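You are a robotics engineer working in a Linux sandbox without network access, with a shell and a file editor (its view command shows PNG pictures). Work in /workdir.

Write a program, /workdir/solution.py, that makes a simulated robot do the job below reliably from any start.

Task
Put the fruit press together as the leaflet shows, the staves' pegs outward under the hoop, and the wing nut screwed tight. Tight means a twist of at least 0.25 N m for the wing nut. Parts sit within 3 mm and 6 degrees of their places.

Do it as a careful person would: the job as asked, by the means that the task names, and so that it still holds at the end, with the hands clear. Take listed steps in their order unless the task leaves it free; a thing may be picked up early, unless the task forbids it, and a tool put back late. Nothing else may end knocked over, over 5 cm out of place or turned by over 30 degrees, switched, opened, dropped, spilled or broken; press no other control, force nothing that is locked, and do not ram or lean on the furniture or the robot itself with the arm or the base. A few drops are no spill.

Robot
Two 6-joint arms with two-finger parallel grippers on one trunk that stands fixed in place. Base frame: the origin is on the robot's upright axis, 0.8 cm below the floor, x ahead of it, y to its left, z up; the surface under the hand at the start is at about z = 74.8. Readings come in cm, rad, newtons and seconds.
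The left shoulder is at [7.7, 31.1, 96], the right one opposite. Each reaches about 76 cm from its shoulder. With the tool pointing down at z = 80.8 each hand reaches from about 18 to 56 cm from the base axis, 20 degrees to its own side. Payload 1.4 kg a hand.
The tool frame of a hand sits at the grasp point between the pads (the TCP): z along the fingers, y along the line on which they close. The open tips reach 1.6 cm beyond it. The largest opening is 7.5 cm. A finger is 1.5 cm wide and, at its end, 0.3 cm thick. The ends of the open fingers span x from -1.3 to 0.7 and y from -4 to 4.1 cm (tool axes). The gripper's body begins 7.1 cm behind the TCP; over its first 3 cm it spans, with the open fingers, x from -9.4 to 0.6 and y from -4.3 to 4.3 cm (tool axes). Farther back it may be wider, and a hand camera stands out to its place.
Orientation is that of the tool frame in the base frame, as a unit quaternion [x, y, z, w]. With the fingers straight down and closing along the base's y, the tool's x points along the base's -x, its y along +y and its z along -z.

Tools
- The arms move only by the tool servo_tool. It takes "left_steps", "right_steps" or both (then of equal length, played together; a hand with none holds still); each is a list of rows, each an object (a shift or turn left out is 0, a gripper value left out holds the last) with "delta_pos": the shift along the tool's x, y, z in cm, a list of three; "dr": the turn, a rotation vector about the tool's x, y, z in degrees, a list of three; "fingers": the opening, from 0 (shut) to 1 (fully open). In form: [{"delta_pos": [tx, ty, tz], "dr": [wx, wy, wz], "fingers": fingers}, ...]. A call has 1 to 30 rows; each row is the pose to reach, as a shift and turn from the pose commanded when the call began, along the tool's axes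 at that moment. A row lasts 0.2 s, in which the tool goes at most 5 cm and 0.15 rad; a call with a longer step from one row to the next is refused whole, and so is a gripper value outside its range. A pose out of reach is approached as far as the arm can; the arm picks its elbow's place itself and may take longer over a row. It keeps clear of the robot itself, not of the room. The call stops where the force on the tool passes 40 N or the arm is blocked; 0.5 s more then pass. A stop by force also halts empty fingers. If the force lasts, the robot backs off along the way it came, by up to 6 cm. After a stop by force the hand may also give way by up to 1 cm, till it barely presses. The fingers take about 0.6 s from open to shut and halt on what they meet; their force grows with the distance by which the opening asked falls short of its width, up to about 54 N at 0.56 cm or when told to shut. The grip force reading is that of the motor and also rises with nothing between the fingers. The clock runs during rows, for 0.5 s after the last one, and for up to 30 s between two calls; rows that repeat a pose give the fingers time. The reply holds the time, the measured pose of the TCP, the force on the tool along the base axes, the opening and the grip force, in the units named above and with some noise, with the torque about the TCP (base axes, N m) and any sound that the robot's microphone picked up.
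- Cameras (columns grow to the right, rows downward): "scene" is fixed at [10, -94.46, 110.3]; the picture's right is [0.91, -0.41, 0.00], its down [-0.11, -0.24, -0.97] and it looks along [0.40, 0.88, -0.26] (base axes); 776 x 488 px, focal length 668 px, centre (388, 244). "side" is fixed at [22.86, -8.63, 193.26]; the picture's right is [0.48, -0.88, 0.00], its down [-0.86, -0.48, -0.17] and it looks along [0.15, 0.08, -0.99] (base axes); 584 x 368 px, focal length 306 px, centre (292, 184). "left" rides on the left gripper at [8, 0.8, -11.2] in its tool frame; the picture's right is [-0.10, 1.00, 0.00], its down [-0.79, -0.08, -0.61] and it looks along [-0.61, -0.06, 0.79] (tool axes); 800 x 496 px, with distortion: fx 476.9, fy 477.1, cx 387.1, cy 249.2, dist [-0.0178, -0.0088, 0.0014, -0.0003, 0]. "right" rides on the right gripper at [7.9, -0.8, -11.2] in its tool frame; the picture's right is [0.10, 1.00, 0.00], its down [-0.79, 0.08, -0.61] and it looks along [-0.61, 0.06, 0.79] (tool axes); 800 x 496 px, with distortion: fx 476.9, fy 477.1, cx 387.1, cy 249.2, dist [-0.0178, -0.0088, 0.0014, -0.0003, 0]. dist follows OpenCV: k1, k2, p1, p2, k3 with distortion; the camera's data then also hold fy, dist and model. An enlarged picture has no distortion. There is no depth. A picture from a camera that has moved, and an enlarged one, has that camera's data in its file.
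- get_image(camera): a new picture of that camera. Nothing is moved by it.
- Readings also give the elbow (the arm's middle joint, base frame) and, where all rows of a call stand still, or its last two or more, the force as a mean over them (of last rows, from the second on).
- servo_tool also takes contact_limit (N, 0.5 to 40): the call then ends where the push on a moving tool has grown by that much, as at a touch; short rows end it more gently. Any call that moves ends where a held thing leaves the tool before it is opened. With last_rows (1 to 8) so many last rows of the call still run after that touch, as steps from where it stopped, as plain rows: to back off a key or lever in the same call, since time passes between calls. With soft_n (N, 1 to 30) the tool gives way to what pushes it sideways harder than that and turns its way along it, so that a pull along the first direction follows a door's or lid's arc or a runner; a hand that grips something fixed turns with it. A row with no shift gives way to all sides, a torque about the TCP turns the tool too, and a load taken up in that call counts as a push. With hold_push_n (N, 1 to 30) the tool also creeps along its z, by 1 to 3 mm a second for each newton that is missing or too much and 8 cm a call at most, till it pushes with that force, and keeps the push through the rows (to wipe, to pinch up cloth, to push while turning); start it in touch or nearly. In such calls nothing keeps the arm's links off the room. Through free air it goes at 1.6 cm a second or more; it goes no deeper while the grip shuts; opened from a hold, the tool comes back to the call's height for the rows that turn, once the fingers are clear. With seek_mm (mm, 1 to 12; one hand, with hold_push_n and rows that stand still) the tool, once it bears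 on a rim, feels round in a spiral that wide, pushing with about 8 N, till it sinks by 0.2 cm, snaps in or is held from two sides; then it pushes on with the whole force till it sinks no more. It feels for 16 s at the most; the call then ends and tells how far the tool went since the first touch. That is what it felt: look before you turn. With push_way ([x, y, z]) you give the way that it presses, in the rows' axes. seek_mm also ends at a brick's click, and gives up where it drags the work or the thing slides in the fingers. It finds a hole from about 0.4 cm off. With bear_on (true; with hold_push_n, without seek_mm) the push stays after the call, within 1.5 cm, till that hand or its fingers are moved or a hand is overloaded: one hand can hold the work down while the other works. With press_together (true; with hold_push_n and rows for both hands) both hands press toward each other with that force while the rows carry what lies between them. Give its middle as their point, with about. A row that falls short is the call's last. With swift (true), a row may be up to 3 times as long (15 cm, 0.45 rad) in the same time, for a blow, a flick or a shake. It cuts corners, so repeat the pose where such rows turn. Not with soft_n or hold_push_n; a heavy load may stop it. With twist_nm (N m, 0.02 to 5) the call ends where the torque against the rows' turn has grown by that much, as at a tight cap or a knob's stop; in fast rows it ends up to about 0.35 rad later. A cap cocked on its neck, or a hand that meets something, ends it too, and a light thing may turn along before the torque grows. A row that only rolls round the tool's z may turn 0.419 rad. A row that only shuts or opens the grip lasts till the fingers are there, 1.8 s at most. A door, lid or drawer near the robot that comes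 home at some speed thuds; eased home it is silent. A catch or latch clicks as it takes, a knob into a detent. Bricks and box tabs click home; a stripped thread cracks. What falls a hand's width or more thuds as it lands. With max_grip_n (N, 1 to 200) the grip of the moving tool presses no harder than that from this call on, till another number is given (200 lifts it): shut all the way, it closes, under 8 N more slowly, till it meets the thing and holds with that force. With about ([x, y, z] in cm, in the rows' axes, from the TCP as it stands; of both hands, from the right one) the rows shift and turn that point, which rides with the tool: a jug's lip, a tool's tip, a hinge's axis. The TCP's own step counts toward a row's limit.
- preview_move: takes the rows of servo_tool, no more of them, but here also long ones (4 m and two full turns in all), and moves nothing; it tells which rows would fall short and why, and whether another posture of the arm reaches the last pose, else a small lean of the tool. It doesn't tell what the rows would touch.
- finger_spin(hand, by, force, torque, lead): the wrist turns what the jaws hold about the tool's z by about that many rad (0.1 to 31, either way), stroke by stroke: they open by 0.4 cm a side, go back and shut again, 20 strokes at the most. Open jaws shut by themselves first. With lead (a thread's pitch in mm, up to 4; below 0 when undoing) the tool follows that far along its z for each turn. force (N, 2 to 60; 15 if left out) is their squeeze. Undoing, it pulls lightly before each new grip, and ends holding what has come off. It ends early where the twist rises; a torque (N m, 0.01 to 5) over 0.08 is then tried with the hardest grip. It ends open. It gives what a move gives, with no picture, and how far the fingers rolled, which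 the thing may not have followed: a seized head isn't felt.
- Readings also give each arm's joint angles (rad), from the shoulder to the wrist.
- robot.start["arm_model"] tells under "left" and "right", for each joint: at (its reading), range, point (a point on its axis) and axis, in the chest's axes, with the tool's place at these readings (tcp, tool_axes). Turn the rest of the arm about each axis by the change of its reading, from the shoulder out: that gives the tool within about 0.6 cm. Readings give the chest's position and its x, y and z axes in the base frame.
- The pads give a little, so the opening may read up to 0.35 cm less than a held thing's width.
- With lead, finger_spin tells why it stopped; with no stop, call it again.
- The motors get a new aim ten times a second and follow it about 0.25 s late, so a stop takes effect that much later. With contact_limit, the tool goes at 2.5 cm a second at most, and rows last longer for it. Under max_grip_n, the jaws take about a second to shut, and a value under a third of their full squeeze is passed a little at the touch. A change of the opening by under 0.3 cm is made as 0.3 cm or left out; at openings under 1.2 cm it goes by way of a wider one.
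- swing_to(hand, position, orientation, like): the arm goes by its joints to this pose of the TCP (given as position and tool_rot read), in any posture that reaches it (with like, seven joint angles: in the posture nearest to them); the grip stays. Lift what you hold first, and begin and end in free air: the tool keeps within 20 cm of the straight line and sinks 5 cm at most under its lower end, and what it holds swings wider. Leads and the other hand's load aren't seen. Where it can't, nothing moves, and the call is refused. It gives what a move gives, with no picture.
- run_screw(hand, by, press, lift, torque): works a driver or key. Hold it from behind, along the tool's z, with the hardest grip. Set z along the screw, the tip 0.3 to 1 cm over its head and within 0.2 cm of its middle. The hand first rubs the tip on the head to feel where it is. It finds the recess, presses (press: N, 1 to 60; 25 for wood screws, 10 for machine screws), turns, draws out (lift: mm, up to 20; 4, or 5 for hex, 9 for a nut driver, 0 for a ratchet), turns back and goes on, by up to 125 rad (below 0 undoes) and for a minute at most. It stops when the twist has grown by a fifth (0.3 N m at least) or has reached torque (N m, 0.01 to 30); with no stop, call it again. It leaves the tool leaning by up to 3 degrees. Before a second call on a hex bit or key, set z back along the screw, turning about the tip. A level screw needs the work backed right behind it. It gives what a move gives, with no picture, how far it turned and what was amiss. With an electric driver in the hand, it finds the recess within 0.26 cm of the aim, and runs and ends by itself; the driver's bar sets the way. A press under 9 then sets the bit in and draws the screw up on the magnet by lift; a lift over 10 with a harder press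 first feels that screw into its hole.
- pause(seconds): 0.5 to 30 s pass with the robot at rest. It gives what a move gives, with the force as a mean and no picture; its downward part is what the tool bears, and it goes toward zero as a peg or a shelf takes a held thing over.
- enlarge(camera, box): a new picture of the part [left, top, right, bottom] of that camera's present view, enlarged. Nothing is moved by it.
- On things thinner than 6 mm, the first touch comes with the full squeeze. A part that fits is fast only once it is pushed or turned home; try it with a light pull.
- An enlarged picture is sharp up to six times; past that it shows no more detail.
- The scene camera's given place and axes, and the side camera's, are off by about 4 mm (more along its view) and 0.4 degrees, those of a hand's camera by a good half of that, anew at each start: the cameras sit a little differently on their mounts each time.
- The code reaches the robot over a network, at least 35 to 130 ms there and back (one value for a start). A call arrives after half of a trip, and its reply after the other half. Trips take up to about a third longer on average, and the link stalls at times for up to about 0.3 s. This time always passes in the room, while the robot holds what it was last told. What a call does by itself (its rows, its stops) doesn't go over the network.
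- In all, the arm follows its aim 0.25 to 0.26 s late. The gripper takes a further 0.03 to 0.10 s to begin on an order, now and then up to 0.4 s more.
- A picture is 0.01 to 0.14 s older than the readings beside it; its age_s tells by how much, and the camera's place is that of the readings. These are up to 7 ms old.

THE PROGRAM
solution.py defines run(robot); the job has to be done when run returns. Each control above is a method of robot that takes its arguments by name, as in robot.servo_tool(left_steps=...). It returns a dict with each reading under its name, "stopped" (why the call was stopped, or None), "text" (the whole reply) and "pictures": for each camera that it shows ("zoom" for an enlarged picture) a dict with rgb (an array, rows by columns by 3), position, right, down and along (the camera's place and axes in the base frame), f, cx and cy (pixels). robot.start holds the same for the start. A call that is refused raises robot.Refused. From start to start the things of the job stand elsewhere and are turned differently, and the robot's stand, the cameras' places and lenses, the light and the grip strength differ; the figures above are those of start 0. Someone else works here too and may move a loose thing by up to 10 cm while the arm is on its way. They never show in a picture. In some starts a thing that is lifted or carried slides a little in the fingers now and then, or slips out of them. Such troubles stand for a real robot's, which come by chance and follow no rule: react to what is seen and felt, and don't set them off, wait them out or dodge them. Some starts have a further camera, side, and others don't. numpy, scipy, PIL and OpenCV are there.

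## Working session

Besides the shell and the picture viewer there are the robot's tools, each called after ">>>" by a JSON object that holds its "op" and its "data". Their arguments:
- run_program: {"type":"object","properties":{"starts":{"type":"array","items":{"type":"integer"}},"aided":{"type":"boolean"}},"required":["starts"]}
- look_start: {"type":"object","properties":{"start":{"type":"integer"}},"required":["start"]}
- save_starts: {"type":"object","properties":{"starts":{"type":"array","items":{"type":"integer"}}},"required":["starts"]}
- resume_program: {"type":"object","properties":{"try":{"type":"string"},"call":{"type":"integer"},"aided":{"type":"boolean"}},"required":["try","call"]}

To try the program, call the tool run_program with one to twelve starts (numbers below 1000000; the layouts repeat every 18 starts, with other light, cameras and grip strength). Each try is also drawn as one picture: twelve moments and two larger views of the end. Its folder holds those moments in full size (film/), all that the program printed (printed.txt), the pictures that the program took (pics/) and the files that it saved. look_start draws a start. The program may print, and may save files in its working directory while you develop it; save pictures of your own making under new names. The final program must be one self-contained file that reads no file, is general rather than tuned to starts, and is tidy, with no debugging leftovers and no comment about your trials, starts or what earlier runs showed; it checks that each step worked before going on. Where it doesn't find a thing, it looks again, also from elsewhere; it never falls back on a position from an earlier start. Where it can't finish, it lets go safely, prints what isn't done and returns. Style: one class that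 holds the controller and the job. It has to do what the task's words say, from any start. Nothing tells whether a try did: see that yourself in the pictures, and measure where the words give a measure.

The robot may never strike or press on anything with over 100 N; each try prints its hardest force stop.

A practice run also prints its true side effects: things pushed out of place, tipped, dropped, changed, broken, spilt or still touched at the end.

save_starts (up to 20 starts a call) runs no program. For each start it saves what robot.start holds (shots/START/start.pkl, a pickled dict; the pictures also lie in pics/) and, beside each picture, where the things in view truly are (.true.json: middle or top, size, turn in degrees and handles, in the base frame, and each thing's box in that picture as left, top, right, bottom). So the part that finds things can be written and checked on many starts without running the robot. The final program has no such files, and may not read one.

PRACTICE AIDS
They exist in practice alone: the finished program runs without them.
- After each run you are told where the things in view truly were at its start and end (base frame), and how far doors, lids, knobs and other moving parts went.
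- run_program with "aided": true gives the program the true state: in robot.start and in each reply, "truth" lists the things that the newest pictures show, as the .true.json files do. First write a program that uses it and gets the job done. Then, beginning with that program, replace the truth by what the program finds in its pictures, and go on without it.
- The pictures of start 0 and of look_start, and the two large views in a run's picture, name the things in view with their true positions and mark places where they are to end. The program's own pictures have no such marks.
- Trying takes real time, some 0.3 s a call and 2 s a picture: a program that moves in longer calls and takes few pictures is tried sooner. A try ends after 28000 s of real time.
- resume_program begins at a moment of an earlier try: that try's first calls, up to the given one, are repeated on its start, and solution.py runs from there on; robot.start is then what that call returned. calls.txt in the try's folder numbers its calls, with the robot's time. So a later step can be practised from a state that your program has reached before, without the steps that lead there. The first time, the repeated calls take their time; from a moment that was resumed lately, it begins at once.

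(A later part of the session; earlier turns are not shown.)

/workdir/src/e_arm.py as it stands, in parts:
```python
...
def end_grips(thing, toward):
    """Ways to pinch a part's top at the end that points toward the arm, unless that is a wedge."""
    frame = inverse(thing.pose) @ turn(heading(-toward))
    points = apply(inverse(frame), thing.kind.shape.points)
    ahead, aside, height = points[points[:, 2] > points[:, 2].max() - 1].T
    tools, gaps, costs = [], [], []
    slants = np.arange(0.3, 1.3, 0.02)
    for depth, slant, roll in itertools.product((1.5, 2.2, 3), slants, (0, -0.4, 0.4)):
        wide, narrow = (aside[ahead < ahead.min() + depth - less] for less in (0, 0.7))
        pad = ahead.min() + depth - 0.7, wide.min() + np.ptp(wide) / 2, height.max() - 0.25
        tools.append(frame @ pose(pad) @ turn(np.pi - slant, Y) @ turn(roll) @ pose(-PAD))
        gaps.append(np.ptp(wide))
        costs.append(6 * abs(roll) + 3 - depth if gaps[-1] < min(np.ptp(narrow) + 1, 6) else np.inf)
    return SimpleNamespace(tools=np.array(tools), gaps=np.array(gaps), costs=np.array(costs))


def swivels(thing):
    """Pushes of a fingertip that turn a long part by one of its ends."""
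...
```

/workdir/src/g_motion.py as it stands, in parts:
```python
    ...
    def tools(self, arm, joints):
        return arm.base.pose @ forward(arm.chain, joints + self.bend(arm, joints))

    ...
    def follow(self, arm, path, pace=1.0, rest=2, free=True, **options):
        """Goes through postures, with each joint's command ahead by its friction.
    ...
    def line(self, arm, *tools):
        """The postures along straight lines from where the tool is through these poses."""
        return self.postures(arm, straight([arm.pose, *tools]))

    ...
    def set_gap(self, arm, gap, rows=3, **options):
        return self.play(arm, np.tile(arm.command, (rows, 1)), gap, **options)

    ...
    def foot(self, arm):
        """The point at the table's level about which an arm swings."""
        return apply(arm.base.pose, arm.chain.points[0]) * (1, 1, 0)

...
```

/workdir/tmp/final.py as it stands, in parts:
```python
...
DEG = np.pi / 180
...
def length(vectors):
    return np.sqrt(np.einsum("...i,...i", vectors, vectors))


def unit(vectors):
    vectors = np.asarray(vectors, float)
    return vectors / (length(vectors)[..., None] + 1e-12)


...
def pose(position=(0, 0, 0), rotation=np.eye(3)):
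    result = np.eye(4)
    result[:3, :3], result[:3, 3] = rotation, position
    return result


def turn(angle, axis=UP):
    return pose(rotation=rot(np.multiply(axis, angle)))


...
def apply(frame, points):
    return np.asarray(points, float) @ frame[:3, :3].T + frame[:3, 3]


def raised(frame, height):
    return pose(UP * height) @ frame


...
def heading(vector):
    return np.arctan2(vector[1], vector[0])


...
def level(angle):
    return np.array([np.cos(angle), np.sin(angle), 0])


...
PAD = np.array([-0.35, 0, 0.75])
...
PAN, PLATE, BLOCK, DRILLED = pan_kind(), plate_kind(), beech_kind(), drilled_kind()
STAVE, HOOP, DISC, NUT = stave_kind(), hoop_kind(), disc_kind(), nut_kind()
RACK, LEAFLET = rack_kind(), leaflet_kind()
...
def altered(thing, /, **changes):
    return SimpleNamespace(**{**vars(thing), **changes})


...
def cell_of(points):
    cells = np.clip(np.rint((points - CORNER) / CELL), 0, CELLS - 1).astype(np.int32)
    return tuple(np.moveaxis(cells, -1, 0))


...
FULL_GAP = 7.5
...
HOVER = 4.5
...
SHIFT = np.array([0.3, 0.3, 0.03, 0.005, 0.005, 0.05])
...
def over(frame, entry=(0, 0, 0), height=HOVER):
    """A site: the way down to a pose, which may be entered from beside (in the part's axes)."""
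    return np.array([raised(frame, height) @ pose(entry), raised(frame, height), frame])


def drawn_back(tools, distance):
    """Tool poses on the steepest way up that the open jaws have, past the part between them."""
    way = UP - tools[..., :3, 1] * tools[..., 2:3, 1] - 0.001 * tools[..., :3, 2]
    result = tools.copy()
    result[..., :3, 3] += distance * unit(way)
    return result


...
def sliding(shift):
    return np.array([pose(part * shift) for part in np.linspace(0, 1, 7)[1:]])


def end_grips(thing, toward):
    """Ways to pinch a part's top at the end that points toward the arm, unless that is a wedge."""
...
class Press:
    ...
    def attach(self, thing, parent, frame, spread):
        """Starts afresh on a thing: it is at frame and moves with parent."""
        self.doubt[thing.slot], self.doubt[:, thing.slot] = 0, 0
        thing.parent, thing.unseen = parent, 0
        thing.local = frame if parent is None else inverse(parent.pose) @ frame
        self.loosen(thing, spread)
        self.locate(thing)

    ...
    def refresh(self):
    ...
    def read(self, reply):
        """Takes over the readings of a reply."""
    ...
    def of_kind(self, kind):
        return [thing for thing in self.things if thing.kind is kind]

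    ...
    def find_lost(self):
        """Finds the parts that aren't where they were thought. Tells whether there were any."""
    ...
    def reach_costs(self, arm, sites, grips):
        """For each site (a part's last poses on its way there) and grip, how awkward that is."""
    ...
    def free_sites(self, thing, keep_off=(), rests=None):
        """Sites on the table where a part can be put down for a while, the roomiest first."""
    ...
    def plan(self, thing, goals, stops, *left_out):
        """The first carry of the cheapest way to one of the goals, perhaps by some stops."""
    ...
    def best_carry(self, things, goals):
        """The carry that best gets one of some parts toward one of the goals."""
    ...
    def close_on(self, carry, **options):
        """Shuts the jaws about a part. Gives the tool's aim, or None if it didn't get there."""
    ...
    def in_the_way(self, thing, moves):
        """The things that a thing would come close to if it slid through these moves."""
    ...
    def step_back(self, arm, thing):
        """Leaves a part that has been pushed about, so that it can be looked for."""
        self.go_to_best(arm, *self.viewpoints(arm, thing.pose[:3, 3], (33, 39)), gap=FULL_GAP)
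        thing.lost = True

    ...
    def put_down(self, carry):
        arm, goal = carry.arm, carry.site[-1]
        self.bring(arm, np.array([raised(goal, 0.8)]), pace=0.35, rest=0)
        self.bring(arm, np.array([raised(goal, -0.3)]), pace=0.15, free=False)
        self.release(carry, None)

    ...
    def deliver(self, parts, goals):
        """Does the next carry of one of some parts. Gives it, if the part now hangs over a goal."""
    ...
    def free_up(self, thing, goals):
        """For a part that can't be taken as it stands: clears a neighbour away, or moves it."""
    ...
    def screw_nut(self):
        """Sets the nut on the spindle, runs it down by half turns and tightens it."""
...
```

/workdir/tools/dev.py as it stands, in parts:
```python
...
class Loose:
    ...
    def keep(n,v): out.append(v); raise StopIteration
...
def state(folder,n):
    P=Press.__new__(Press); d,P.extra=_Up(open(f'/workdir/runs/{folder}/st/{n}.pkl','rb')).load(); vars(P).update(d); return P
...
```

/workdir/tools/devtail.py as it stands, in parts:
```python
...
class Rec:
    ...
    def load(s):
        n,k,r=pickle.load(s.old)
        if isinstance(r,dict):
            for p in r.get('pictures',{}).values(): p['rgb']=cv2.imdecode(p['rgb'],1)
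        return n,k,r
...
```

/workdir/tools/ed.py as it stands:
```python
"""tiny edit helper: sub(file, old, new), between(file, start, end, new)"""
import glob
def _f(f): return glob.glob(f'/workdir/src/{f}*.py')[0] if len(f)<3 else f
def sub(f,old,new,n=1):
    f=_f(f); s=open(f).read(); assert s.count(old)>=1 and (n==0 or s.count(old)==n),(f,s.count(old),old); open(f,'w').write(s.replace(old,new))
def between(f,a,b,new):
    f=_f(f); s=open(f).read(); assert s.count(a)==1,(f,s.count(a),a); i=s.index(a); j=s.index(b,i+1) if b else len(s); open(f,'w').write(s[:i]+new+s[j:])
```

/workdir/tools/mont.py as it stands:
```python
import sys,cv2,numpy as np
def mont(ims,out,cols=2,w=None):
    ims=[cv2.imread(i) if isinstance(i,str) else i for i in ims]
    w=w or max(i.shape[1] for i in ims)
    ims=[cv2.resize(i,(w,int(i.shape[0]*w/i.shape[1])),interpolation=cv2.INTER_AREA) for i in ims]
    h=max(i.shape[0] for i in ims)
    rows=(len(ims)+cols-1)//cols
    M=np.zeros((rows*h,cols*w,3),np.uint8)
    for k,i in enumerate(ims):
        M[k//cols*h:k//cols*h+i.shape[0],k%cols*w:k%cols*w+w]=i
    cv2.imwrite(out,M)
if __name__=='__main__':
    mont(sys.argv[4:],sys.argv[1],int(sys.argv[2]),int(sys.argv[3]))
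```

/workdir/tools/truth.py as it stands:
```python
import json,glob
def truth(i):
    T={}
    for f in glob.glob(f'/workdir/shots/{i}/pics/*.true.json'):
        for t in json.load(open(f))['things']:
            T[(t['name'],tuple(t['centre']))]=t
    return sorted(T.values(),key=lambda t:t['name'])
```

View /workdir/tmp/m.jpg

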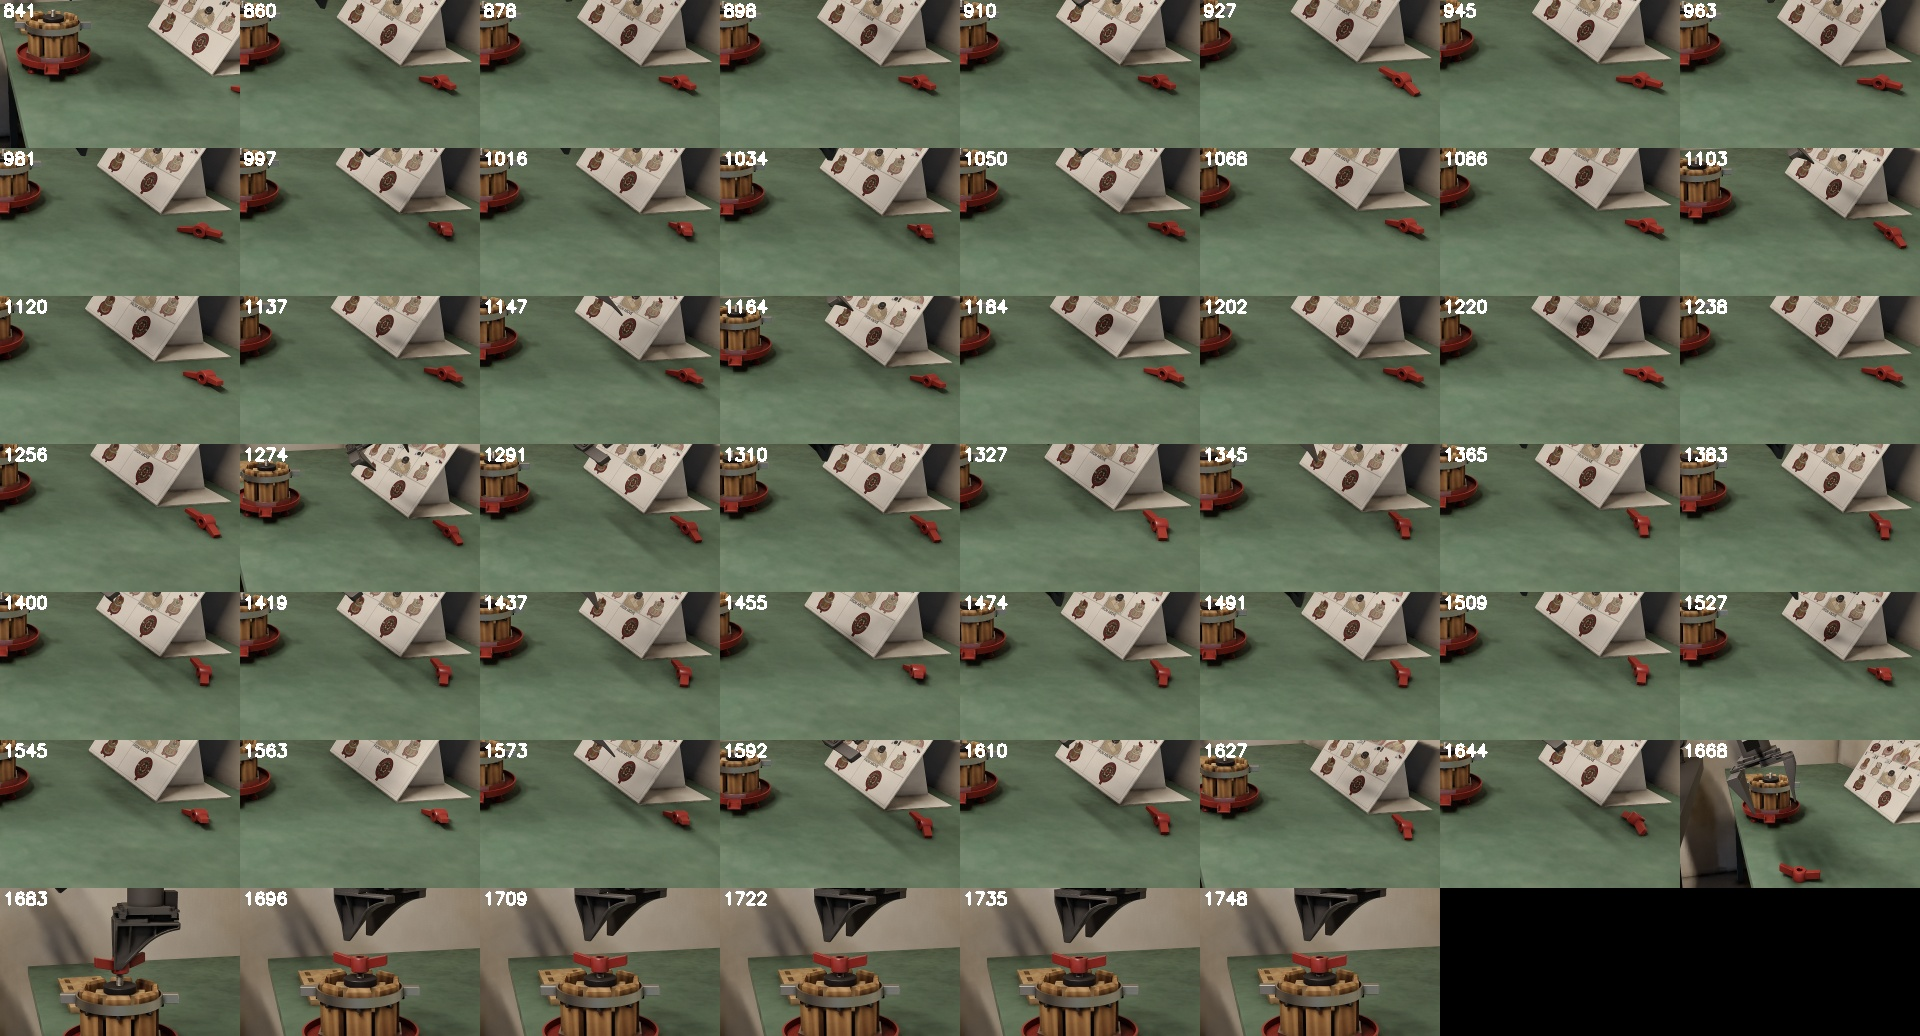

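```bash
cd /workdir && cat > tmp/v3.py <<'E'
import glob,json,cv2,numpy as np,os
d='runs/085_start342/pics/'
def ray(j,u,v): return np.array(j['along'])+np.array(j['right'])*(u-j['cx'])/j['f']+np.array(j['down'])*(v-j['cy'])/j['f']
for n in (860,927,945,997,1103,1184,1274,1345,1455,1527,1610,1627,1644):
    j=json.load(open(d+'%d_zoom.json'%n)); im=cv2.imread(d+'%d_zoom.png'%n).astype(int)
    m=((im[...,2]>1.9*im[...,1])&(im[...,2]>50)).astype(np.uint8); m[:, :im.shape[1]//2]=0; m[:int(im.shape[0]*.42)]=0
    k,l,s,c=cv2.connectedComponentsWithStats(m); i=1+s[1:,4].argmax(); v,u=np.nonzero(l==i)
    P=np.array([np.array(j['position'])+r*(76.3-j['position'][2])/r[2] for r in (ray(j,a,b) for a,b in zip(u,v))])
    c=P.mean(0); ax=np.linalg.svd(P-c,full_matrices=False)[2][0]
    print(n,c.round(1),round(np.degrees(np.arctan2(ax[1],ax[0]))%180),round(np.hypot(c[0]-7.7,c[1]+31.1),1))
E
python3 tmp/v3.py; grep -n "NUT" src/c_parts.py; grep -n "def sliding" -A5 src/e_arm.py; grep -n "def swivels" -A18 src/e_arm.py; ls -d runs/0[4-7]*_start{0,18,36,54,72,90,108,126,144,162,180,198,216,234,252,270,288,306,324} 2>/dev/null; cat py; head -c 1500 tools/dev.py
```

```text
860 [ 78.  -39.4  76.3] 124 70.7
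927 [ 78.3 -39.8  76.3] 80 71.1
945 [ 78.3 -39.8  76.3] 164 71.1
997 [ 79.2 -39.   76.3] 56 71.9
1103 [ 80.1 -39.7  76.3] 74 72.9
1184 [ 79.9 -39.2  76.3] 141 72.6
1274 [ 79.7 -39.1  76.3] 74 72.4
1345 [ 79.2 -38.2  76.3] 64 71.8
1455 [ 79.4 -37.6  76.3] 54 72.0
1527 [ 79.1 -38.2  76.3] 56 71.8
1610 [ 78.8 -38.5  76.3] 65 71.5
1627 [ 78.7 -38.6  76.3] 64 71.4
1644 [ 77.4 -38.9  76.3] 69 70.1
164:STAVE, HOOP, DISC, NUT = stave_kind(), hoop_kind(), disc_kind(), nut_kind()
166:ON_THE_TABLE = [PAN, RACK, LEAFLET, DRILLED, HOOP, DISC, NUT] + [PLATE, BLOCK] * 2 + [STAVE] * 8
263:def sliding(shift):
264-    return np.array([pose(part * shift) for part in np.linspace(0, 1, 7)[1:]])
265-
266-
267-def end_grips(thing, toward):
268-    """Ways to pinch a part's top at the end that points toward the arm, unless that is a wedge."""
283:def swivels(thing):
284-    """Pushes of a fingertip that turn a long part by one of its ends."""
285-    middle = thing.pose[:3, 3] * (1, 1, 0)
286-    outline = apply(thing.pose, thing.kind.outline) - middle
287-    main = np.linalg.svd(outline * (1, 1, 0))[2][0]
288-    for axis, angle in itertools.product((main, -main), (0.7, -0.7, 1, -1, 1.3, -1.3)):
289-        half, way = (outline @ axis).max(), np.cross(UP, axis) * np.sign(angle)
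290-        end, pivot = outline[outline @ axis > half - 1.6], pose(middle - 0.5 * half * axis)
291-        touch = middle + (half - 0.9) * axis + ((end @ way).min() - 0.2) * way
292-        touch[2] = max(0.8 * end[:, 2].mean(), 0.55)
293-        moves = pivot @ [turn(part) for part in np.linspace(0, angle, 7)[1:]] @ inverse(pivot)
294-        tips = [touch - 1.8 * way, touch, *moved(moves, touch)]
295-        yield SimpleNamespace(tips=tips + [tips[-1] - 1.5 * unit(tips[-1] - tips[-2])],
296-                              moves=moves, force=np.zeros(3))
297-
298-
299-def pulls(thing, toward):
300-    """Pushes of a fingertip that draw a part along: inside the hoop, or on a top too low to tip."""
301-    outline, heights = apply(thing.pose, thing.kind.outline), np.arange(0, 11, 0.1)
runs/040_start108
runs/041_start108
runs/042_start198
runs/054_start234
runs/058_start252
runs/066_start288
runs/067_start306
runs/072_start324
#!/bin/bash
export PYTHONPATH=$PYTHONPATH:/workdir/tools OMP_NUM_THREADS=1 OPENBLAS_NUM_THREADS=1
rm -f /workdir/tmp/a.jpg
exec python3 "$@"
import sys,os,pickle,json,time,glob
sys.path.insert(0,'/workdir/tools')
exec(compile(''.join(open(f).read() for f in sorted(glob.glob('/workdir/src/*.py'))),'/workdir/tmp/all.py','exec'))
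open('/workdir/tmp/all.py','w').write(''.join(open(f).read() for f in sorted(glob.glob('/workdir/src/*.py'))))
from mont import mont
from truth import truth
np.set_printoptions(precision=3,suppress=True,linewidth=200)
exec(open('/workdir/tools/devfun.py').read())
def records(path):
    R=[]
    with open(path+'/rec.pkl','rb') as f:
        while True:
            try: R.append(pickle.load(f))
            except EOFError: return R
def decoded(r): return {**r,'pictures':{c:{**p,'rgb':cv2.imdecode(p['rgb'],1)} for c,p in r['pictures'].items()}}
class Loose:
    """replays a record picture by picture"""
    Refused=KeyError
    def __init__(s,path): s.R=records(path); s.start=decoded(s.R[0][2]); s.n=0
    def __getattr__(s,name):
        def f(**k):
            j=next(i for i in range(s.n+1,len(s.R)) if s.R[i][0] in('get_image','enlarge'))
            if name in('get_image','enlarge'):
                j=next(i for i in range(j,len(s.R)) if s.R[i][1].get('camera')==k['camera']); s.R.insert(s.n+1,s.R.pop(j)) if s.R[j-1][0]=='enlarge' else None
                s.n=next(i for i in range(s.n+1,len(s.R)) if s.R[i][0] in('get_image','enlarge')); return decoded(s.R[s.n][2])
            return next(s.R[i][2] for i in range(j,-1,-1) if 'left_position' in s.R[i][2])
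        return f
Press.debug=lambda s,v:
```

```bash
cd /workdir && grep CHECKPOINT runs/072_start324/log.txt | head; grep -n "def nut_kind" -A22 src/c_parts.py; grep -n "^def kind_of\|^def make_kind\|^def new_kind\|^def part_kind" src/*.py; sed -n 1,45p src/c_parts.py; grep -ln "tow" tmp/*.py exp/*.py | head; tail -c 900 tools/dev.py; grep -n "def slack" -A10 src/e_arm.py; grep -n "def over" -A4 src/e_arm.py
```

```text
[136|92|127] CHECKPOINT after survey 92
[268|144|146] CHECKPOINT after draw_pan_near 144
[268|144|146] CHECKPOINT before half plate 144
[415|239|175] CHECKPOINT before beech block 239
[440|257|182] CHECKPOINT look 257
[614|377|231] CHECKPOINT before drilled block 377
[648|401|240] CHECKPOINT before stave 401
[1102|697|337] CHECKPOINT before hoop 697
[1148|715|343] CHECKPOINT look 715
[1215|754|365] CHECKPOINT before disc 754
132:def nut_kind():
133-    wing = loft([[(x, -y, low), (x, y, low), (x, y, low + 1.5), (x, -y, low + 1.5)]
134-                 for x, y, low in ((1.2, 0.59, -0.9), (4.37, 0.43, -0.11))], GLOSS)
135-    profile = [(0.63, -1.47), (1.41, -1.47), (1.41, 0.7), (1.3, 0.86), (0.63, 0.86)]
136-    hub = lathe(profile, 24, GLOSS, True)
137-    blocks = [column(1.4, (-1.5, 0.9)), block(both(4.4), both(0.55), (-0.9, 1.4))]
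138-    pinches = [(-0.1 * UP, level(flat * DEG), 2.8, cost)
139-               for flat, cost in ((67.5, 0), (112.5, 0.8))]
140-    pinches.append(((0, 0.8, -0.3), UP, 2.3, 2))
141-    return make_kind("wing nut", RED, [hub, wing, placed(FLIPS[2], wing)], blocks,
142-                     pinches, FLIPS[2:], 0.12, 0.2, [(30, X)])
143-
144-
145-def rack_kind():
146-    ys, zs = [-5.49, -4.09, -2.91, 2.91, 4.09, 5.49], (0, 1.32)
147-    xs = [-13] + [6.2 * k + x for k in (-1.5, -0.5, 0.5, 1.5) for x in both(1.98)] + [13]
148-    solids = [box(both(13), ys[i:i + 2], zs, BEECH) for i in (0, 2, 4)]
149-    solids += [box(xs[j:j + 2], ys[i:i + 2], zs, BEECH) for i in (1, 3) for j in range(0, 10, 2)]
150-    solids.append(box(both(12), both(4.5), (0, 0.4), BEECH))
151-    return make_kind("rack", BEECH, solids, [block(both(13), both(5.5), (0, 1.4))], spacing=0.6)
152-
153-
154-def leaflet_kind():
src/c_parts.py:36:def make_kind(name, stuff, solids, blocks, pinches=(), twins=(), mass=0.0, spacing=0.25, tilts=()):
# ---------------------------------------------------------------- the things on the table

def both(size):
    return -size, size


def rectangle(x, y, z):
    return [(x, y, z), (-x, y, z), (-x, -y, z), (x, -y, z)]


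def rest_poses(shape, twins):
    """The ways in which a shape can lie on the table, upright first; its origin is its middle."""
    planes, rests = ConvexHull(shape.corners).equations, []
    for plane in sorted(planes, key=lambda plane: (plane[2] > -0.9999, -plane[3])):
        up, height = -plane[:3], -plane[3]
        rest = raised(inverse(facing((0, 0, 0), up, Y if abs(up[1]) < 0.7 else X)), height)
        sole = apply(inverse(rest), [(0.08 * height + 0.05) * level(angle) for angle in circle(8)])
        steady = (sole @ planes[:, :3].T + planes[:, 3]).max() < 1e-6
        if steady and all(old[2, :3] @ twin[:3, :3] @ up < 0.97 for old in rests for twin in twins):
            rests.append(rest)
    return rests


def grips_for(pinches, twins):
    """All ways to hold a part: the tool's pose in its axes, the jaws' gap and a cost."""
    jaws = {}
    for (point, axis, gap, cost), twin, sign in itertools.product(pinches, twins, (-1, 1)):
        frame = twin @ facing(point, X if axis is UP else -UP, sign * axis)
        jaws[tuple(frame[:3, 1::2].round(3).flat)] = frame, gap, cost
    slants = [turn(angle, Y) @ pose(-PAD) for angle in circle(36)]
    tools = np.array([frame @ slant for frame, _, _ in jaws.values() for slant in slants])
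    gaps, costs = (np.repeat([jaw[k] for jaw in jaws.values()], len(slants)) for k in (1, 2))
    return SimpleNamespace(tools=tools, gaps=gaps, costs=costs)


def make_kind(name, stuff, solids, blocks, pinches=(), twins=(), mass=0.0, spacing=0.25, tilts=()):
    """A kind of thing.

    A pinch is a point, the way that the jaws close, their gap and a cost. Twins are the turns that
    leave it the same. From the tilts (degrees and axis), it tips back upright by itself.
    """
    shape, twins = make_shape(solids, spacing), np.array([np.eye(4), *twins])
    tilts = [turn(sign * angle * DEG, axis) for angle, axis in tilts for sign in (-1, 1)]
    some = spread_out(shape.points, 3 * spacing)
    return SimpleNamespace(
tmp/all.py
tmp/final.py
tmp/t2.py
ay(point,float))
        if d<3 or not inside(v,px,-30): continue
        im=overlay(P,v,1,things); h=int(r*v.f/d); im=cv2.getRectSubPix(im,(2*h,2*h),tuple(map(float,np.clip(px,0,v.size-1))))
        im=cv2.resize(im,(w,w),interpolation=cv2.INTER_CUBIC); cv2.putText(im,str(k),(5,20),0,.7,(255,255,255),2); ims.append(im)
    while len(ims)%cols: ims.append(np.zeros((w,w,3),np.uint8))
    cv2.imwrite(out,np.vstack([np.hstack(ims[i:i+cols]) for i in range(0,len(ims),cols)]))
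class Exact:
    """replays a record call by call from a checkpoint"""
    Refused=KeyError
    def __init__(s,path,n): s.R=records(path); s.start=decoded(s.R[0][2]); s.n=n
    def __getattr__(s,name):
        def f(**k):
            s.n+=1; assert s.R[s.n][0]==name,(s.n,name,s.R[s.n][0]); return decoded(s.R[s.n][2])
        return f
def replay(folder,n):
    P=state(folder,n); P.robot=Exact('runs/'+folder,n); return P
108:def slack(chain, joints):
109-    """How far postures are from the joints' limits, a straight elbow and the robot's body."""
110-    room = np.minimum(joints - chain.limits[:, 0], chain.limits[:, 1] - joints).min(-1)
111-    room = np.minimum(room, np.minimum((joints[..., 2] - 0.5) / 2, 2.78 - joints[..., 2]))
112-    close = (room > 0) & (joints[..., 2] > 1.3)
113-    corners = (forward(chain, joints[close]) @ HAND_CORNERS.T).swapaxes(-1, -2)[..., :3]
114-    shoulder = distance_to([column(0, (-8, 8))], corners - chain.points[0])
115-    body = np.minimum(distance_to([block(*TRUNK)], corners) - 0.7, shoulder - 8)
116-    room[close] = np.minimum(room[close], body.min(-1) / 12)
117-    return room
118-
246:def over(frame, entry=(0, 0, 0), height=HOVER):
247-    """A site: the way down to a pose, which may be entered from beside (in the part's axes)."""
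248-    return np.array([raised(frame, height) @ pose(entry), raised(frame, height), frame])
249-
250-
```

```bash
cd /workdir && grep CHECKPOINT runs/072_start324/log.txt | tail -3; cat > tmp/w1.py <<'E'
from dev import *
n=int([l for l in open('runs/072_start324/log.txt') if 'after build_up' in l][0].split()[-1])
P=state('072_start324',n); P.note=lambda *a,**k:None
nut=P.of_kind(NUT)[0]; arm=P.arms[1] if P.arms[1].name=='right' else P.arms[0]
print([r[2].round(2) for r in NUT.rests], P.foot(arm), P.of_kind(LEAFLET)[0].pose[:3,3], arm.chain.limits.T)
for xy,ang in (((78,-39.4),124),((78.3,-39.8),164),((78.3,-39.8),80),((79.2,-39),56),((79.9,-39.2),141),((79.9,-39.2),175),((77.4,-38.9),69)):
  for k,rest in enumerate(NUT.rests):
    for flip in (0,180):
      if abs(rest[2,2])>.6: continue
      nut.local=pose((*xy,0))@turn((ang+flip)*DEG-heading(rest[:,0]))@rest; P.refresh()
      t=time.time(); c=P.best_carry([nut],P.free_sites(nut))
      toward=unit((P.foot(arm)-nut.pose[:3,3])*(1,1,0)); g=end_grips(nut,toward)
      si=altered(nut,kind=altered(NUT,grips=g,twins=NUT.twins[:1]))
      rc=P.reach_costs(arm,over(nut.pose)[None],g)
      moves=sliding(7*toward); cc=P.plan(si,[moves[1::2]@nut.pose],[],nut)
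      print(xy,ang+flip,k,'carry',bool(c),'endgrips',np.isfinite(g.costs).sum(),sorted(set(g.gaps.round(1))),'reach',np.isfinite(rc).sum(),'plan',round(cc.cost,1),'edge',P.table[cell_of((moves[-1]@nut.pose)[:3,3])[:2]],'way',[o.kind.name for o in P.in_the_way(nut,moves[1:])])
E
./py tmp/w1.py 2>&1 | sed 's/np.float64//g'
```

```text
[1248|778|374] CHECKPOINT after build_up 778
[1629|997|435] CHECKPOINT after screw_nut 997
[1633|999|435] CHECKPOINT end 999
[array([0.  , 0.  , 1.  , 1.47]), array([ 0.  ,  0.  , -1.  ,  1.39]), array([0.13, 0.99, 0.  , 1.4 ]), array([ 0.13, -0.99,  0.  ,  1.4 ]), array([ 0.  ,  0.52, -0.85,  1.41])] [  5.629 -30.029   0.   ] [77.885 -6.232  0.193] [[-2.583 -1.536  0.035 -1.536  0.035 -2.059]
 [ 3.019  2.059  3.054  1.536  3.107  2.059]]
(78, -39.4) 124 2 carry False endgrips 150 [(4.7), (5.5), (6.1)] reach 6 plan 16.7 edge 27.599999999999998 way []
(78, -39.4) 304 2 carry False endgrips 150 [(3.1), (4.0), (5.5)] reach 0 plan inf edge 27.599999999999998 way []
(78, -39.4) 124 3 carry False endgrips 150 [(2.0), (2.5), (3.6)] reach 15 plan 15.0 edge 27.599999999999998 way []
(78, -39.4) 304 3 carry False endgrips 300 [(2.9), (3.5), (3.6)] reach 0 plan inf edge 27.599999999999998 way []
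(78.3, -39.8) 164 2 carry False endgrips 450 [(2.1), (2.3), (3.3)] reach 45 plan 11.4 edge 27.0 way []
(78.3, -39.8) 344 2 carry False endgrips 450 [(2.5), (2.6), (2.7)] reach 0 plan inf edge 27.0 way []
(78.3, -39.8) 164 3 carry False endgrips 450 [(1.6), (1.7)] reach 51 plan 11.4 edge 27.0 way []
(78.3, -39.8) 344 3 carry False endgrips 450 [(2.5), (2.6), (2.7)] reach 0 plan inf edge 27.0 way []
(78.3, -39.8) 80 2 carry False endgrips 300 [(5.1), (5.7)] reach 0 plan inf edge 27.0 way []
(78.3, -39.8) 260 2 carry False endgrips 450 [(5.7)] reach 0 plan inf edge 27.0 way []
(78.3, -39.8) 80 3 carry False endgrips 450 [(5.7), (5.8)] reach 0 plan inf edge 27.0 way []
(78.3, -39.8) 260 3 carry False endgrips 300 [(5.7), (5.8)] reach 0 plan inf edge 27.0 way []
(79.2, -39) 56 2 carry False endgrips 300 [(3.0), (3.4), (4.4)] reach 0 plan inf edge 27.599999999999998 way []
(79.2, -39) 236 2 carry False endgrips 0 [(2.4), (3.8), (5.3)] reach 0 plan inf edge 27.599999999999998 way []
(79.2, -39) 56 3 carry False endgrips 0 [(3.6), (6.4)] reach 0 plan inf edge 27.599999999999998 way []
(79.2, -39) 236 3 carry False endgrips 0 [(6.4)] reach 0 plan inf edge 27.599999999999998 way []
(79.9, -39.2) 141 2 carry False endgrips 300 [(2.7), (4.2), (4.7)] reach 3 plan 22.3 edge 27.599999999999998 way []
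(79.9, -39.2) 321 2 carry False endgrips 300 [(2.9), (3.3), (3.9)] reach 0 plan inf edge 27.599999999999998 way []
(79.9, -39.2) 141 3 carry False endgrips 450 [(1.7), (2.0), (2.5)] reach 12 plan 14.9 edge 27.599999999999998 way []
(79.9, -39.2) 321 3 carry False endgrips 300 [(2.9), (3.3)] reach 0 plan inf edge 27.599999999999998 way []
(79.9, -39.2) 175 2 carry False endgrips 450 [(1.8), (1.9), (2.1)] reach 12 plan 14.9 edge 27.599999999999998 way []
(79.9, -39.2) 355 2 carry False endgrips 450 [(2.4)] reach 0 plan inf edge 27.599999999999998 way []
(79.9, -39.2) 175 3 carry False endgrips 450 [(1.9), (2.1), (3.0)] reach 11 plan 15.0 edge 27.599999999999998 way []
(79.9, -39.2) 355 3 carry False endgrips 450 [(2.4)] reach 0 plan inf edge 27.599999999999998 way []
(77.4, -38.9) 69 2 carry False endgrips 300 [(3.2), (4.7), (5.7)] reach 8 plan 19.5 edge 28.2 way []
(77.4, -38.9) 249 2 carry False endgrips 150 [(4.2), (5.7)] reach 0 plan inf edge 28.2 way []
(77.4, -38.9) 69 3 carry False endgrips 0 [(6.0), (6.1), (6.2)] reach 0 plan inf edge 28.2 way []
(77.4, -38.9) 249 3 carry False endgrips 150 [(6.0), (6.2)] reach 8 plan 17.8 edge 28.2 way []
```

```bash
cd /workdir && cat > tmp/w2.py <<'E'
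from dev import *
P=state('072_start324',778); P.note=lambda *a,**k:None
arm=P.arms[1] if P.arms[1].name=='right' else P.arms[0]
out={}
for kind in (NUT,BLOCK,DRILLED,STAVE,PLATE,DISC):
  th=P.of_kind(kind)[0]; old=th.pose,th.parent
  for k,rest in enumerate(kind.rests):
    row=[]
    for ang in range(0,360,30):
      P.attach(th,None,pose((74,-43,0))@turn((ang-10)*DEG)@rest,np.ones(6)*.01)
      toward=unit((P.foot(arm)-th.pose[:3,3])*(1,1,0)); g=end_grips(th,toward)
      si=altered(th,kind=altered(kind,grips=g,twins=kind.twins[:1]))
      cc=P.plan(si,[sliding(7*toward)[1::2]@th.pose],[],th)
      row.append('%.1f/%.1f'%(cc.gap,apply(th.pose@cc.grip,PAD)[2]) if np.isfinite(cc.cost) else '   -   ')
    print(kind.name[:7],k,' '.join(row))
  P.attach(th,old[1],old[0],np.ones(6)*.01)
E
./py tmp/w2.py > tmp/w2_old.txt 2>&1 &
wait
cat > tmp/e.py <<'E'
from ed import *
s=open('/workdir/src/e_arm.py').read()
a=s.index('    ahead, aside, height = points[points[:, 2] > points[:, 2].max() - 1].T'); b=s.index('    return SimpleNamespace(tools=np.array(tools), gaps=np.array(gaps), costs=np.array(costs))')
sub('e',s[a:b],'''    tools, gaps, costs = [], [], []
    for layer, depth in itertools.product((1, 2), (1.5, 2.2, 3)):
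        ahead, aside, height = points[points[:, 2] > points[:, 2].max() - layer].T
        end, tip = (ahead < ahead.min() + depth - less for less in (0, 0.7))
        gap = np.ptp(aside[end])
        pad = ahead.min() + depth - 0.7, aside[end].min() + gap / 2, height[end].max() - 0.25
        cost = 1 + 2 * layer - depth if gap < min(np.ptp(aside[tip]) + 1, 6) else np.inf
        for slant, roll in itertools.product(np.arange(0.3, 1.3, 0.02), (0, -0.4, 0.4)):
            tools.append(frame @ pose(pad) @ turn(np.pi - slant, Y) @ turn(roll) @ pose(-PAD))
            gaps.append(gap)
            costs.append(cost + 6 * abs(roll))
''')
E
./py tmp/e.py; ./py tmp/w2.py > tmp/w2_new.txt 2>&1 & ./py tmp/w1.py 2>&1 | sed 's/np.float64//g' | awk '{$NF="";print}' | sed 's/edge.*//; s/endgrips.*reach/reach/' | tail -28; wait; diff tmp/w2_old.txt tmp/w2_new.txt
```

```text
(78, -39.4) 124 2 carry False reach 12 plan 16.7 
(78, -39.4) 304 2 carry False reach 16 plan 21.1 
(78, -39.4) 124 3 carry False reach 38 plan 17.5 
(78, -39.4) 304 3 carry False reach 6 plan 20.6 
(78.3, -39.8) 164 2 carry False reach 66 plan 12.0 
(78.3, -39.8) 344 2 carry False reach 20 plan 18.6 
(78.3, -39.8) 164 3 carry False reach 78 plan 11.9 
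(78.3, -39.8) 344 3 carry False reach 17 plan 19.0 
(78.3, -39.8) 80 2 carry False reach 0 plan inf 
(78.3, -39.8) 260 2 carry False reach 0 plan inf 
(78.3, -39.8) 80 3 carry False reach 0 plan inf 
(78.3, -39.8) 260 3 carry False reach 0 plan inf 
(79.2, -39) 56 2 carry False reach 0 plan inf 
(79.2, -39) 236 2 carry False reach 0 plan inf 
(79.2, -39) 56 3 carry False reach 0 plan inf 
(79.2, -39) 236 3 carry False reach 0 plan inf 
(79.9, -39.2) 141 2 carry False reach 0 plan inf 
(79.9, -39.2) 321 2 carry False reach 0 plan inf 
(79.9, -39.2) 141 3 carry False reach 10 plan 19.8 
(79.9, -39.2) 321 3 carry False reach 0 plan inf 
(79.9, -39.2) 175 2 carry False reach 10 plan 19.9 
(79.9, -39.2) 355 2 carry False reach 0 plan inf 
(79.9, -39.2) 175 3 carry False reach 10 plan 19.9 
(79.9, -39.2) 355 3 carry False reach 0 plan inf 
(77.4, -38.9) 69 2 carry False reach 8 plan 19.5 
(77.4, -38.9) 249 2 carry False reach 0 plan inf 
(77.4, -38.9) 69 3 carry False reach 0 plan inf 
(77.4, -38.9) 249 3 carry False reach 8 plan 17.8 
3,5c3,5
< wing nu 2 5.7/2.5    -    4.5/2.5 2.2/2.5 2.4/2.5    -    5.7/2.5    -    3.8/2.5 2.4/2.5 3.3/2.5 3.4/2.5
< wing nu 3 5.7/2.5    -    2.4/2.5 2.3/2.5 4.6/2.5    -    5.7/2.5 4.1/2.5 3.3/2.5 2.4/2.5 3.8/2.5    -   
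< wing nu 4 2.2/3.1 2.7/3.1 3.1/3.1 3.0/3.1 3.0/3.1 2.7/3.1 2.2/3.1 2.7/3.1 3.1/3.1 3.0/3.1 3.0/3.1 2.7/3.1
---
> wing nu 2 5.7/2.5    -    4.5/2.5 2.2/2.1 2.4/2.1    -    5.7/2.5    -    3.8/2.5 2.4/2.5 3.3/2.5 3.4/2.5
> wing nu 3 5.7/2.5    -    2.4/2.1 2.3/2.1 4.6/2.5    -    5.7/2.5 4.1/2.5 3.3/2.5 2.4/2.5 3.8/2.5    -   
> wing nu 4 2.2/3.1 2.7/3.1 5.3/3.1 3.0/3.1 5.3/3.1 2.7/3.1 2.2/3.1 2.7/3.1 3.1/3.1 3.0/3.1 3.0/3.1 2.7/3.1
13,16c13,16
< stave 1 3.8/1.6 4.8/1.6    -       -       -    5.0/1.6 3.8/1.6 5.0/1.6    -       -       -    4.8/1.6
< stave 2 3.8/1.9 4.9/1.9    -       -       -    4.8/1.9 3.8/1.9 4.8/1.9    -       -       -    4.9/1.9
< stave 3 1.0/3.5 2.6/3.5    -       -       -    2.4/3.5 1.0/3.5 2.4/3.5    -       -       -    2.5/3.5
< stave 4 1.0/3.5 2.4/3.5    -       -       -    2.5/3.5 1.0/3.5 2.6/3.5    -       -       -    2.4/3.5
---
> stave 1 3.8/1.6    -       -       -       -       -       -       -       -       -       -       -   
> stave 2 3.8/1.3 4.9/1.4    -       -       -    4.8/1.9 3.8/1.9 4.8/1.9    -       -       -    4.9/1.4
> stave 3 1.0/3.5 2.6/3.5    -       -       -    2.4/3.5 1.0/3.5 2.4/3.5 3.8/3.5    -       -    2.5/3.5
> stave 4 1.0/3.5 2.4/3.5    -       -       -    2.5/3.5 1.0/3.5 2.6/3.5    -       -    3.8/3.5 2.4/3.5
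18,21c18,21
< half pl 1 6.0/4.5 1.6/4.5 1.8/4.5 1.7/4.5 3.5/4.5 5.1/4.5    -    5.1/4.5 3.5/4.5 1.6/4.5 1.9/4.5 1.6/4.5
< half pl 2 5.6/4.4 5.5/4.4 2.8/4.4 3.5/4.4 4.8/4.4 4.8/4.4 1.4/4.4 4.8/4.4 4.8/4.4 3.5/4.4 2.9/4.4 5.6/4.4
< half pl 3    -       -    2.4/4.4 1.4/4.4 2.9/4.4    -       -       -    2.7/4.4 1.4/4.4 2.4/4.4    -   
< half pl 4    -    4.2/4.6 2.9/4.6 1.5/4.6 2.7/4.6    -       -       -    2.7/4.6 1.6/4.6 3.0/4.6    -   
---
> half pl 1 6.0/4.5 1.6/4.4 1.8/4.5 1.7/4.4 3.5/4.5 5.1/4.5    -    5.1/4.5 3.5/4.5 1.6/4.4 1.9/4.5 1.4/4.0
> half pl 2 5.6/4.4 5.5/4.4 2.8/4.4 3.5/4.4 4.8/4.4 4.8/4.4 1.4/3.7 4.8/4.4 4.8/4.4 3.5/4.4 2.9/4.4 5.6/4.4
> half pl 3 1.4/3.2    -    2.4/4.4 1.4/4.4 2.9/4.4    -       -       -    2.7/4.4 1.4/4.4 2.4/4.4    -   
> half pl 4    -    4.2/4.6 2.9/4.6 1.5/4.6 2.7/4.6 5.5/4.6    -       -    2.7/4.6 1.6/4.6 3.0/4.6    -   
23,24c23,24
< half pl 6 3.7/5.4 3.1/5.4 0.6/5.4 2.1/5.4 3.8/5.4 4.3/5.4 3.7/5.4 3.0/5.4 2.3/5.4 2.1/5.4 1.8/5.4 4.3/5.4
< half pl 7 3.7/5.4 4.3/5.4 3.8/5.4 2.0/5.4 0.4/5.4 3.2/5.4 3.7/5.4 4.3/5.4 1.9/5.4 2.1/5.4 2.3/5.4 3.0/5.4
---
> half pl 6 3.7/5.4 3.1/5.3 2.1/4.9 4.1/5.2 3.8/5.4 4.3/5.4 3.7/5.4 3.0/5.4 2.3/5.4 4.4/5.4 4.0/5.4 4.3/5.4
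> half pl 7 3.7/5.4 4.3/5.4 3.8/5.4 3.9/5.2 2.0/4.9 3.2/5.4 3.7/5.4 5.8/5.4 4.0/5.4 4.4/5.4 2.3/5.4 3.0/5.4
```

```bash
cd /workdir && cat > tmp/e.py <<'E'
from ed import *
sub('e','''        gap = np.ptp(aside[end])
        pad = ahead.min() + depth - 0.7, aside[end].min() + gap / 2, height[end].max() - 0.25
''','''        gap, top = np.ptp(aside[end]), min(height[end].max() + 0.4, height.max())
        pad = ahead.min() + depth - 0.7, aside[end].min() + gap / 2, top - 0.25
''')
E
./py tmp/e.py; ./py tmp/w2.py > tmp/w2_new.txt 2>&1 & ./py tmp/w1.py 2>&1 | sed 's/np.float64//g' | awk '{$NF="";print}' | sed 's/edge.*//; s/carry.*reach/reach/' | tail -28 | paste - - - -; wait; diff tmp/w2_old.txt tmp/w2_new.txt; grep -n "^PAD\|^HAND_CORNERS" -A2 src/*.py
```

```text
(78, -39.4) 124 2 reach 12 plan 16.7 	(78, -39.4) 304 2 reach 23 plan 20.6 	(78, -39.4) 124 3 reach 50 plan 15.0 	(78, -39.4) 304 3 reach 6 plan 20.6 
(78.3, -39.8) 164 2 reach 90 plan 11.4 	(78.3, -39.8) 344 2 reach 31 plan 16.9 	(78.3, -39.8) 164 3 reach 102 plan 11.4 	(78.3, -39.8) 344 3 reach 30 plan 16.9 
(78.3, -39.8) 80 2 reach 0 plan inf 	(78.3, -39.8) 260 2 reach 0 plan inf 	(78.3, -39.8) 80 3 reach 0 plan inf 	(78.3, -39.8) 260 3 reach 0 plan inf 
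(79.2, -39) 56 2 reach 0 plan inf 	(79.2, -39) 236 2 reach 0 plan inf 	(79.2, -39) 56 3 reach 0 plan inf 	(79.2, -39) 236 3 reach 0 plan inf 
(79.9, -39.2) 141 2 reach 6 plan 22.4 	(79.9, -39.2) 321 2 reach 2 plan inf 	(79.9, -39.2) 141 3 reach 24 plan 14.9 	(79.9, -39.2) 321 3 reach 0 plan inf 
(79.9, -39.2) 175 2 reach 24 plan 14.9 	(79.9, -39.2) 355 2 reach 2 plan inf 	(79.9, -39.2) 175 3 reach 23 plan 15.0 	(79.9, -39.2) 355 3 reach 2 plan inf 
(77.4, -38.9) 69 2 reach 8 plan 19.5 	(77.4, -38.9) 249 2 reach 0 plan inf 	(77.4, -38.9) 69 3 reach 0 plan inf 	(77.4, -38.9) 249 3 reach 8 plan 17.8 
5c5
< wing nu 4 2.2/3.1 2.7/3.1 3.1/3.1 3.0/3.1 3.0/3.1 2.7/3.1 2.2/3.1 2.7/3.1 3.1/3.1 3.0/3.1 3.0/3.1 2.7/3.1
---
> wing nu 4 2.2/3.1 2.7/3.1 5.3/3.1 3.0/3.1 5.3/3.1 2.7/3.1 2.2/3.1 2.7/3.1 3.1/3.1 3.0/3.1 3.0/3.1 2.7/3.1
13,16c13,16
< stave 1 3.8/1.6 4.8/1.6    -       -       -    5.0/1.6 3.8/1.6 5.0/1.6    -       -       -    4.8/1.6
< stave 2 3.8/1.9 4.9/1.9    -       -       -    4.8/1.9 3.8/1.9 4.8/1.9    -       -       -    4.9/1.9
< stave 3 1.0/3.5 2.6/3.5    -       -       -    2.4/3.5 1.0/3.5 2.4/3.5    -       -       -    2.5/3.5
< stave 4 1.0/3.5 2.4/3.5    -       -       -    2.5/3.5 1.0/3.5 2.6/3.5    -       -       -    2.4/3.5
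---
> stave 1 3.8/1.6    -       -       -       -       -       -       -       -       -       -       -   
> stave 2 3.8/1.7 4.9/1.8    -       -       -    4.8/1.9 3.8/1.9 4.8/1.9    -       -       -    4.9/1.8
> stave 3 1.0/3.5 2.6/3.5    -       -       -    2.4/3.5 1.0/3.5 2.4/3.5 3.8/3.5    -       -    2.5/3.5
> stave 4 1.0/3.5 2.4/3.5    -       -       -    2.5/3.5 1.0/3.5 2.6/3.5    -       -    3.8/3.5 2.4/3.5
19,21c19,21
< half pl 2 5.6/4.4 5.5/4.4 2.8/4.4 3.5/4.4 4.8/4.4 4.8/4.4 1.4/4.4 4.8/4.4 4.8/4.4 3.5/4.4 2.9/4.4 5.6/4.4
< half pl 3    -       -    2.4/4.4 1.4/4.4 2.9/4.4    -       -       -    2.7/4.4 1.4/4.4 2.4/4.4    -   
< half pl 4    -    4.2/4.6 2.9/4.6 1.5/4.6 2.7/4.6    -       -       -    2.7/4.6 1.6/4.6 3.0/4.6    -   
---
> half pl 2 5.6/4.4 5.5/4.4 2.8/4.4 3.5/4.4 4.8/4.4 4.8/4.4 1.4/4.1 4.8/4.4 4.8/4.4 3.5/4.4 2.9/4.4 5.6/4.4
> half pl 3 1.4/3.6    -    2.4/4.4 1.4/4.4 2.9/4.4    -       -       -    2.7/4.4 1.4/4.4 2.4/4.4    -   
> half pl 4    -    4.2/4.6 2.9/4.6 1.5/4.6 2.7/4.6 5.5/4.6    -       -    2.7/4.6 1.6/4.6 3.0/4.6    -   
23,24c23,24
< half pl 6 3.7/5.4 3.1/5.4 0.6/5.4 2.1/5.4 3.8/5.4 4.3/5.4 3.7/5.4 3.0/5.4 2.3/5.4 2.1/5.4 1.8/5.4 4.3/5.4
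< half pl 7 3.7/5.4 4.3/5.4 3.8/5.4 2.0/5.4 0.4/5.4 3.2/5.4 3.7/5.4 4.3/5.4 1.9/5.4 2.1/5.4 2.3/5.4 3.0/5.4
---
> half pl 6 3.7/5.4 3.1/5.4 2.1/5.3 4.1/5.4 3.8/5.4 4.3/5.4 3.7/5.4 3.0/5.4 2.3/5.4 4.4/5.4 4.0/5.4 5.7/5.4
> half pl 7 3.7/5.4 4.3/5.4 3.8/5.4 3.9/5.4 2.0/5.3 3.2/5.4 3.7/5.4 5.8/5.4 4.0/5.4 4.4/5.4 2.3/5.4 3.0/5.4
src/c_parts.py:53:PAD = np.array([-0.35, 0, 0.75])
src/c_parts.py-54-FLIPS = [turn(np.pi, axis) for axis in (X, Y, UP)]
src/c_parts.py-55-FLOOR, SLOT_TOP, SPINDLE_TOP, PITCH = 3.0, 4.4, 15.0, 0.175
--
src/e_arm.py:9:HAND_CORNERS = np.array([(x, side * y, z, 1) for side in (-1, 1) for x, y, z in (
src/e_arm.py-10-    (0.6, 0, 1.6), (-1, 0, 1.5), (0.6, 4.5, -5.8), (-9.4, 4.5, -5.6), (10, 1.5, -12))])
src/e_arm.py-11-HAND_BLOCKS = [block((-9.4, 0.7), both(6.2), (-9, -4.6)), block((-5.4, 0.7), both(5.5), (-4.6, -1)),
```

```bash
cd /workdir && cat > exp/r9.py <<'E'
def resumed(P):
    nut=P.of_kind(NUT)[0]; arm=[a for a in P.arms if a.name=='right'][0]; foot=P.foot(arm); way=level(-.15)
    def say(w):
        P.find_lost(); d=nut.pose[:3,3]-foot; ax=nut.pose[:3,0]*np.sign(nut.pose[:3,0]@d)
        print(P.robot.n,w,'far %.1f z %.2f bore-up %.2f axis %d near wing up %.2f'%(length(d[:2]),d[2],nut.pose[2,2],(heading(ax)-heading(d))/DEG,-ax[2]))
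    for trial,(a,target) in enumerate(((0,72.5),(np.pi,72.5),(.4,73))):
        goals=[over(pose(foot+r*way)@turn(heading(way)+a-heading(rest[:,0]))@rest) for rest in NUT.rests[2:4] for r in (52,48)]
        for _ in range(5):
            c=P.deliver([nut],goals)
            if c: P.put_down(c); break
        say('laid')
        for _ in range(4):
            d=(nut.pose[:3,3]-foot)*(1,1,0); far=length(d)
            if far>target-.7: break
            si=altered(nut,kind=altered(NUT,grips=end_grips(nut,-unit(d)),twins=NUT.twins[:1]))
            for dist in np.arange(target-far,0,-1):
                moves=sliding(dist*unit(d)); c=P.plan(si,[moves[1::2]@nut.pose],[],nut)
                if np.isfinite(c.cost): break
            else: break
            if P.close_on(altered(c,thing=nut),max_grip_n=18) is None: continue
            g=arm.gap
            P.follow(arm,P.line(arm,raised(moves[-1]@arm.pose,.1)),pace=.25,free=False); P.attach(nut,None,moves[-1]@nut.pose,SHIFT)
            P.set_gap(arm,FULL_GAP,max_grip_n=200); P.follow(arm,P.line(arm,drawn_back(arm.pose,HOVER)),pace=.35); P.step_back(arm,nut); nut.fumbled=0
            say('out gap %.2f'%g)
        P.keep('far')
        for _ in range(8):
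            if P.best_carry([nut],P.free_sites(nut)): break
            P.free_up(nut,P.free_sites(nut)); say('freed')
    P.screw_nut(); print('screwed')
E
./res 072_start322 677 exp/r9.py; cat > tmp/w3.py <<'E'
from dev import *
P=state('072_start322',677); print(P.of_kind(LEAFLET)[0].pose[:3,3],P.of_kind(NUT)[0].pose[:3,3],P.table[cell_of(np.array([78,-41,0.]))[:2]])
E
./py tmp/w3.py
```

```text
2775 lines
[ 74.592 -11.678   0.526] [ 57.736 -40.457   1.486] 26.576681508420123
```

```bash
cd /workdir && sed -i 's/level(-.15)/level(-.25)/' exp/r9.py && ./res 072_start322 677 exp/r9.py
```

```text
2775 lines
```

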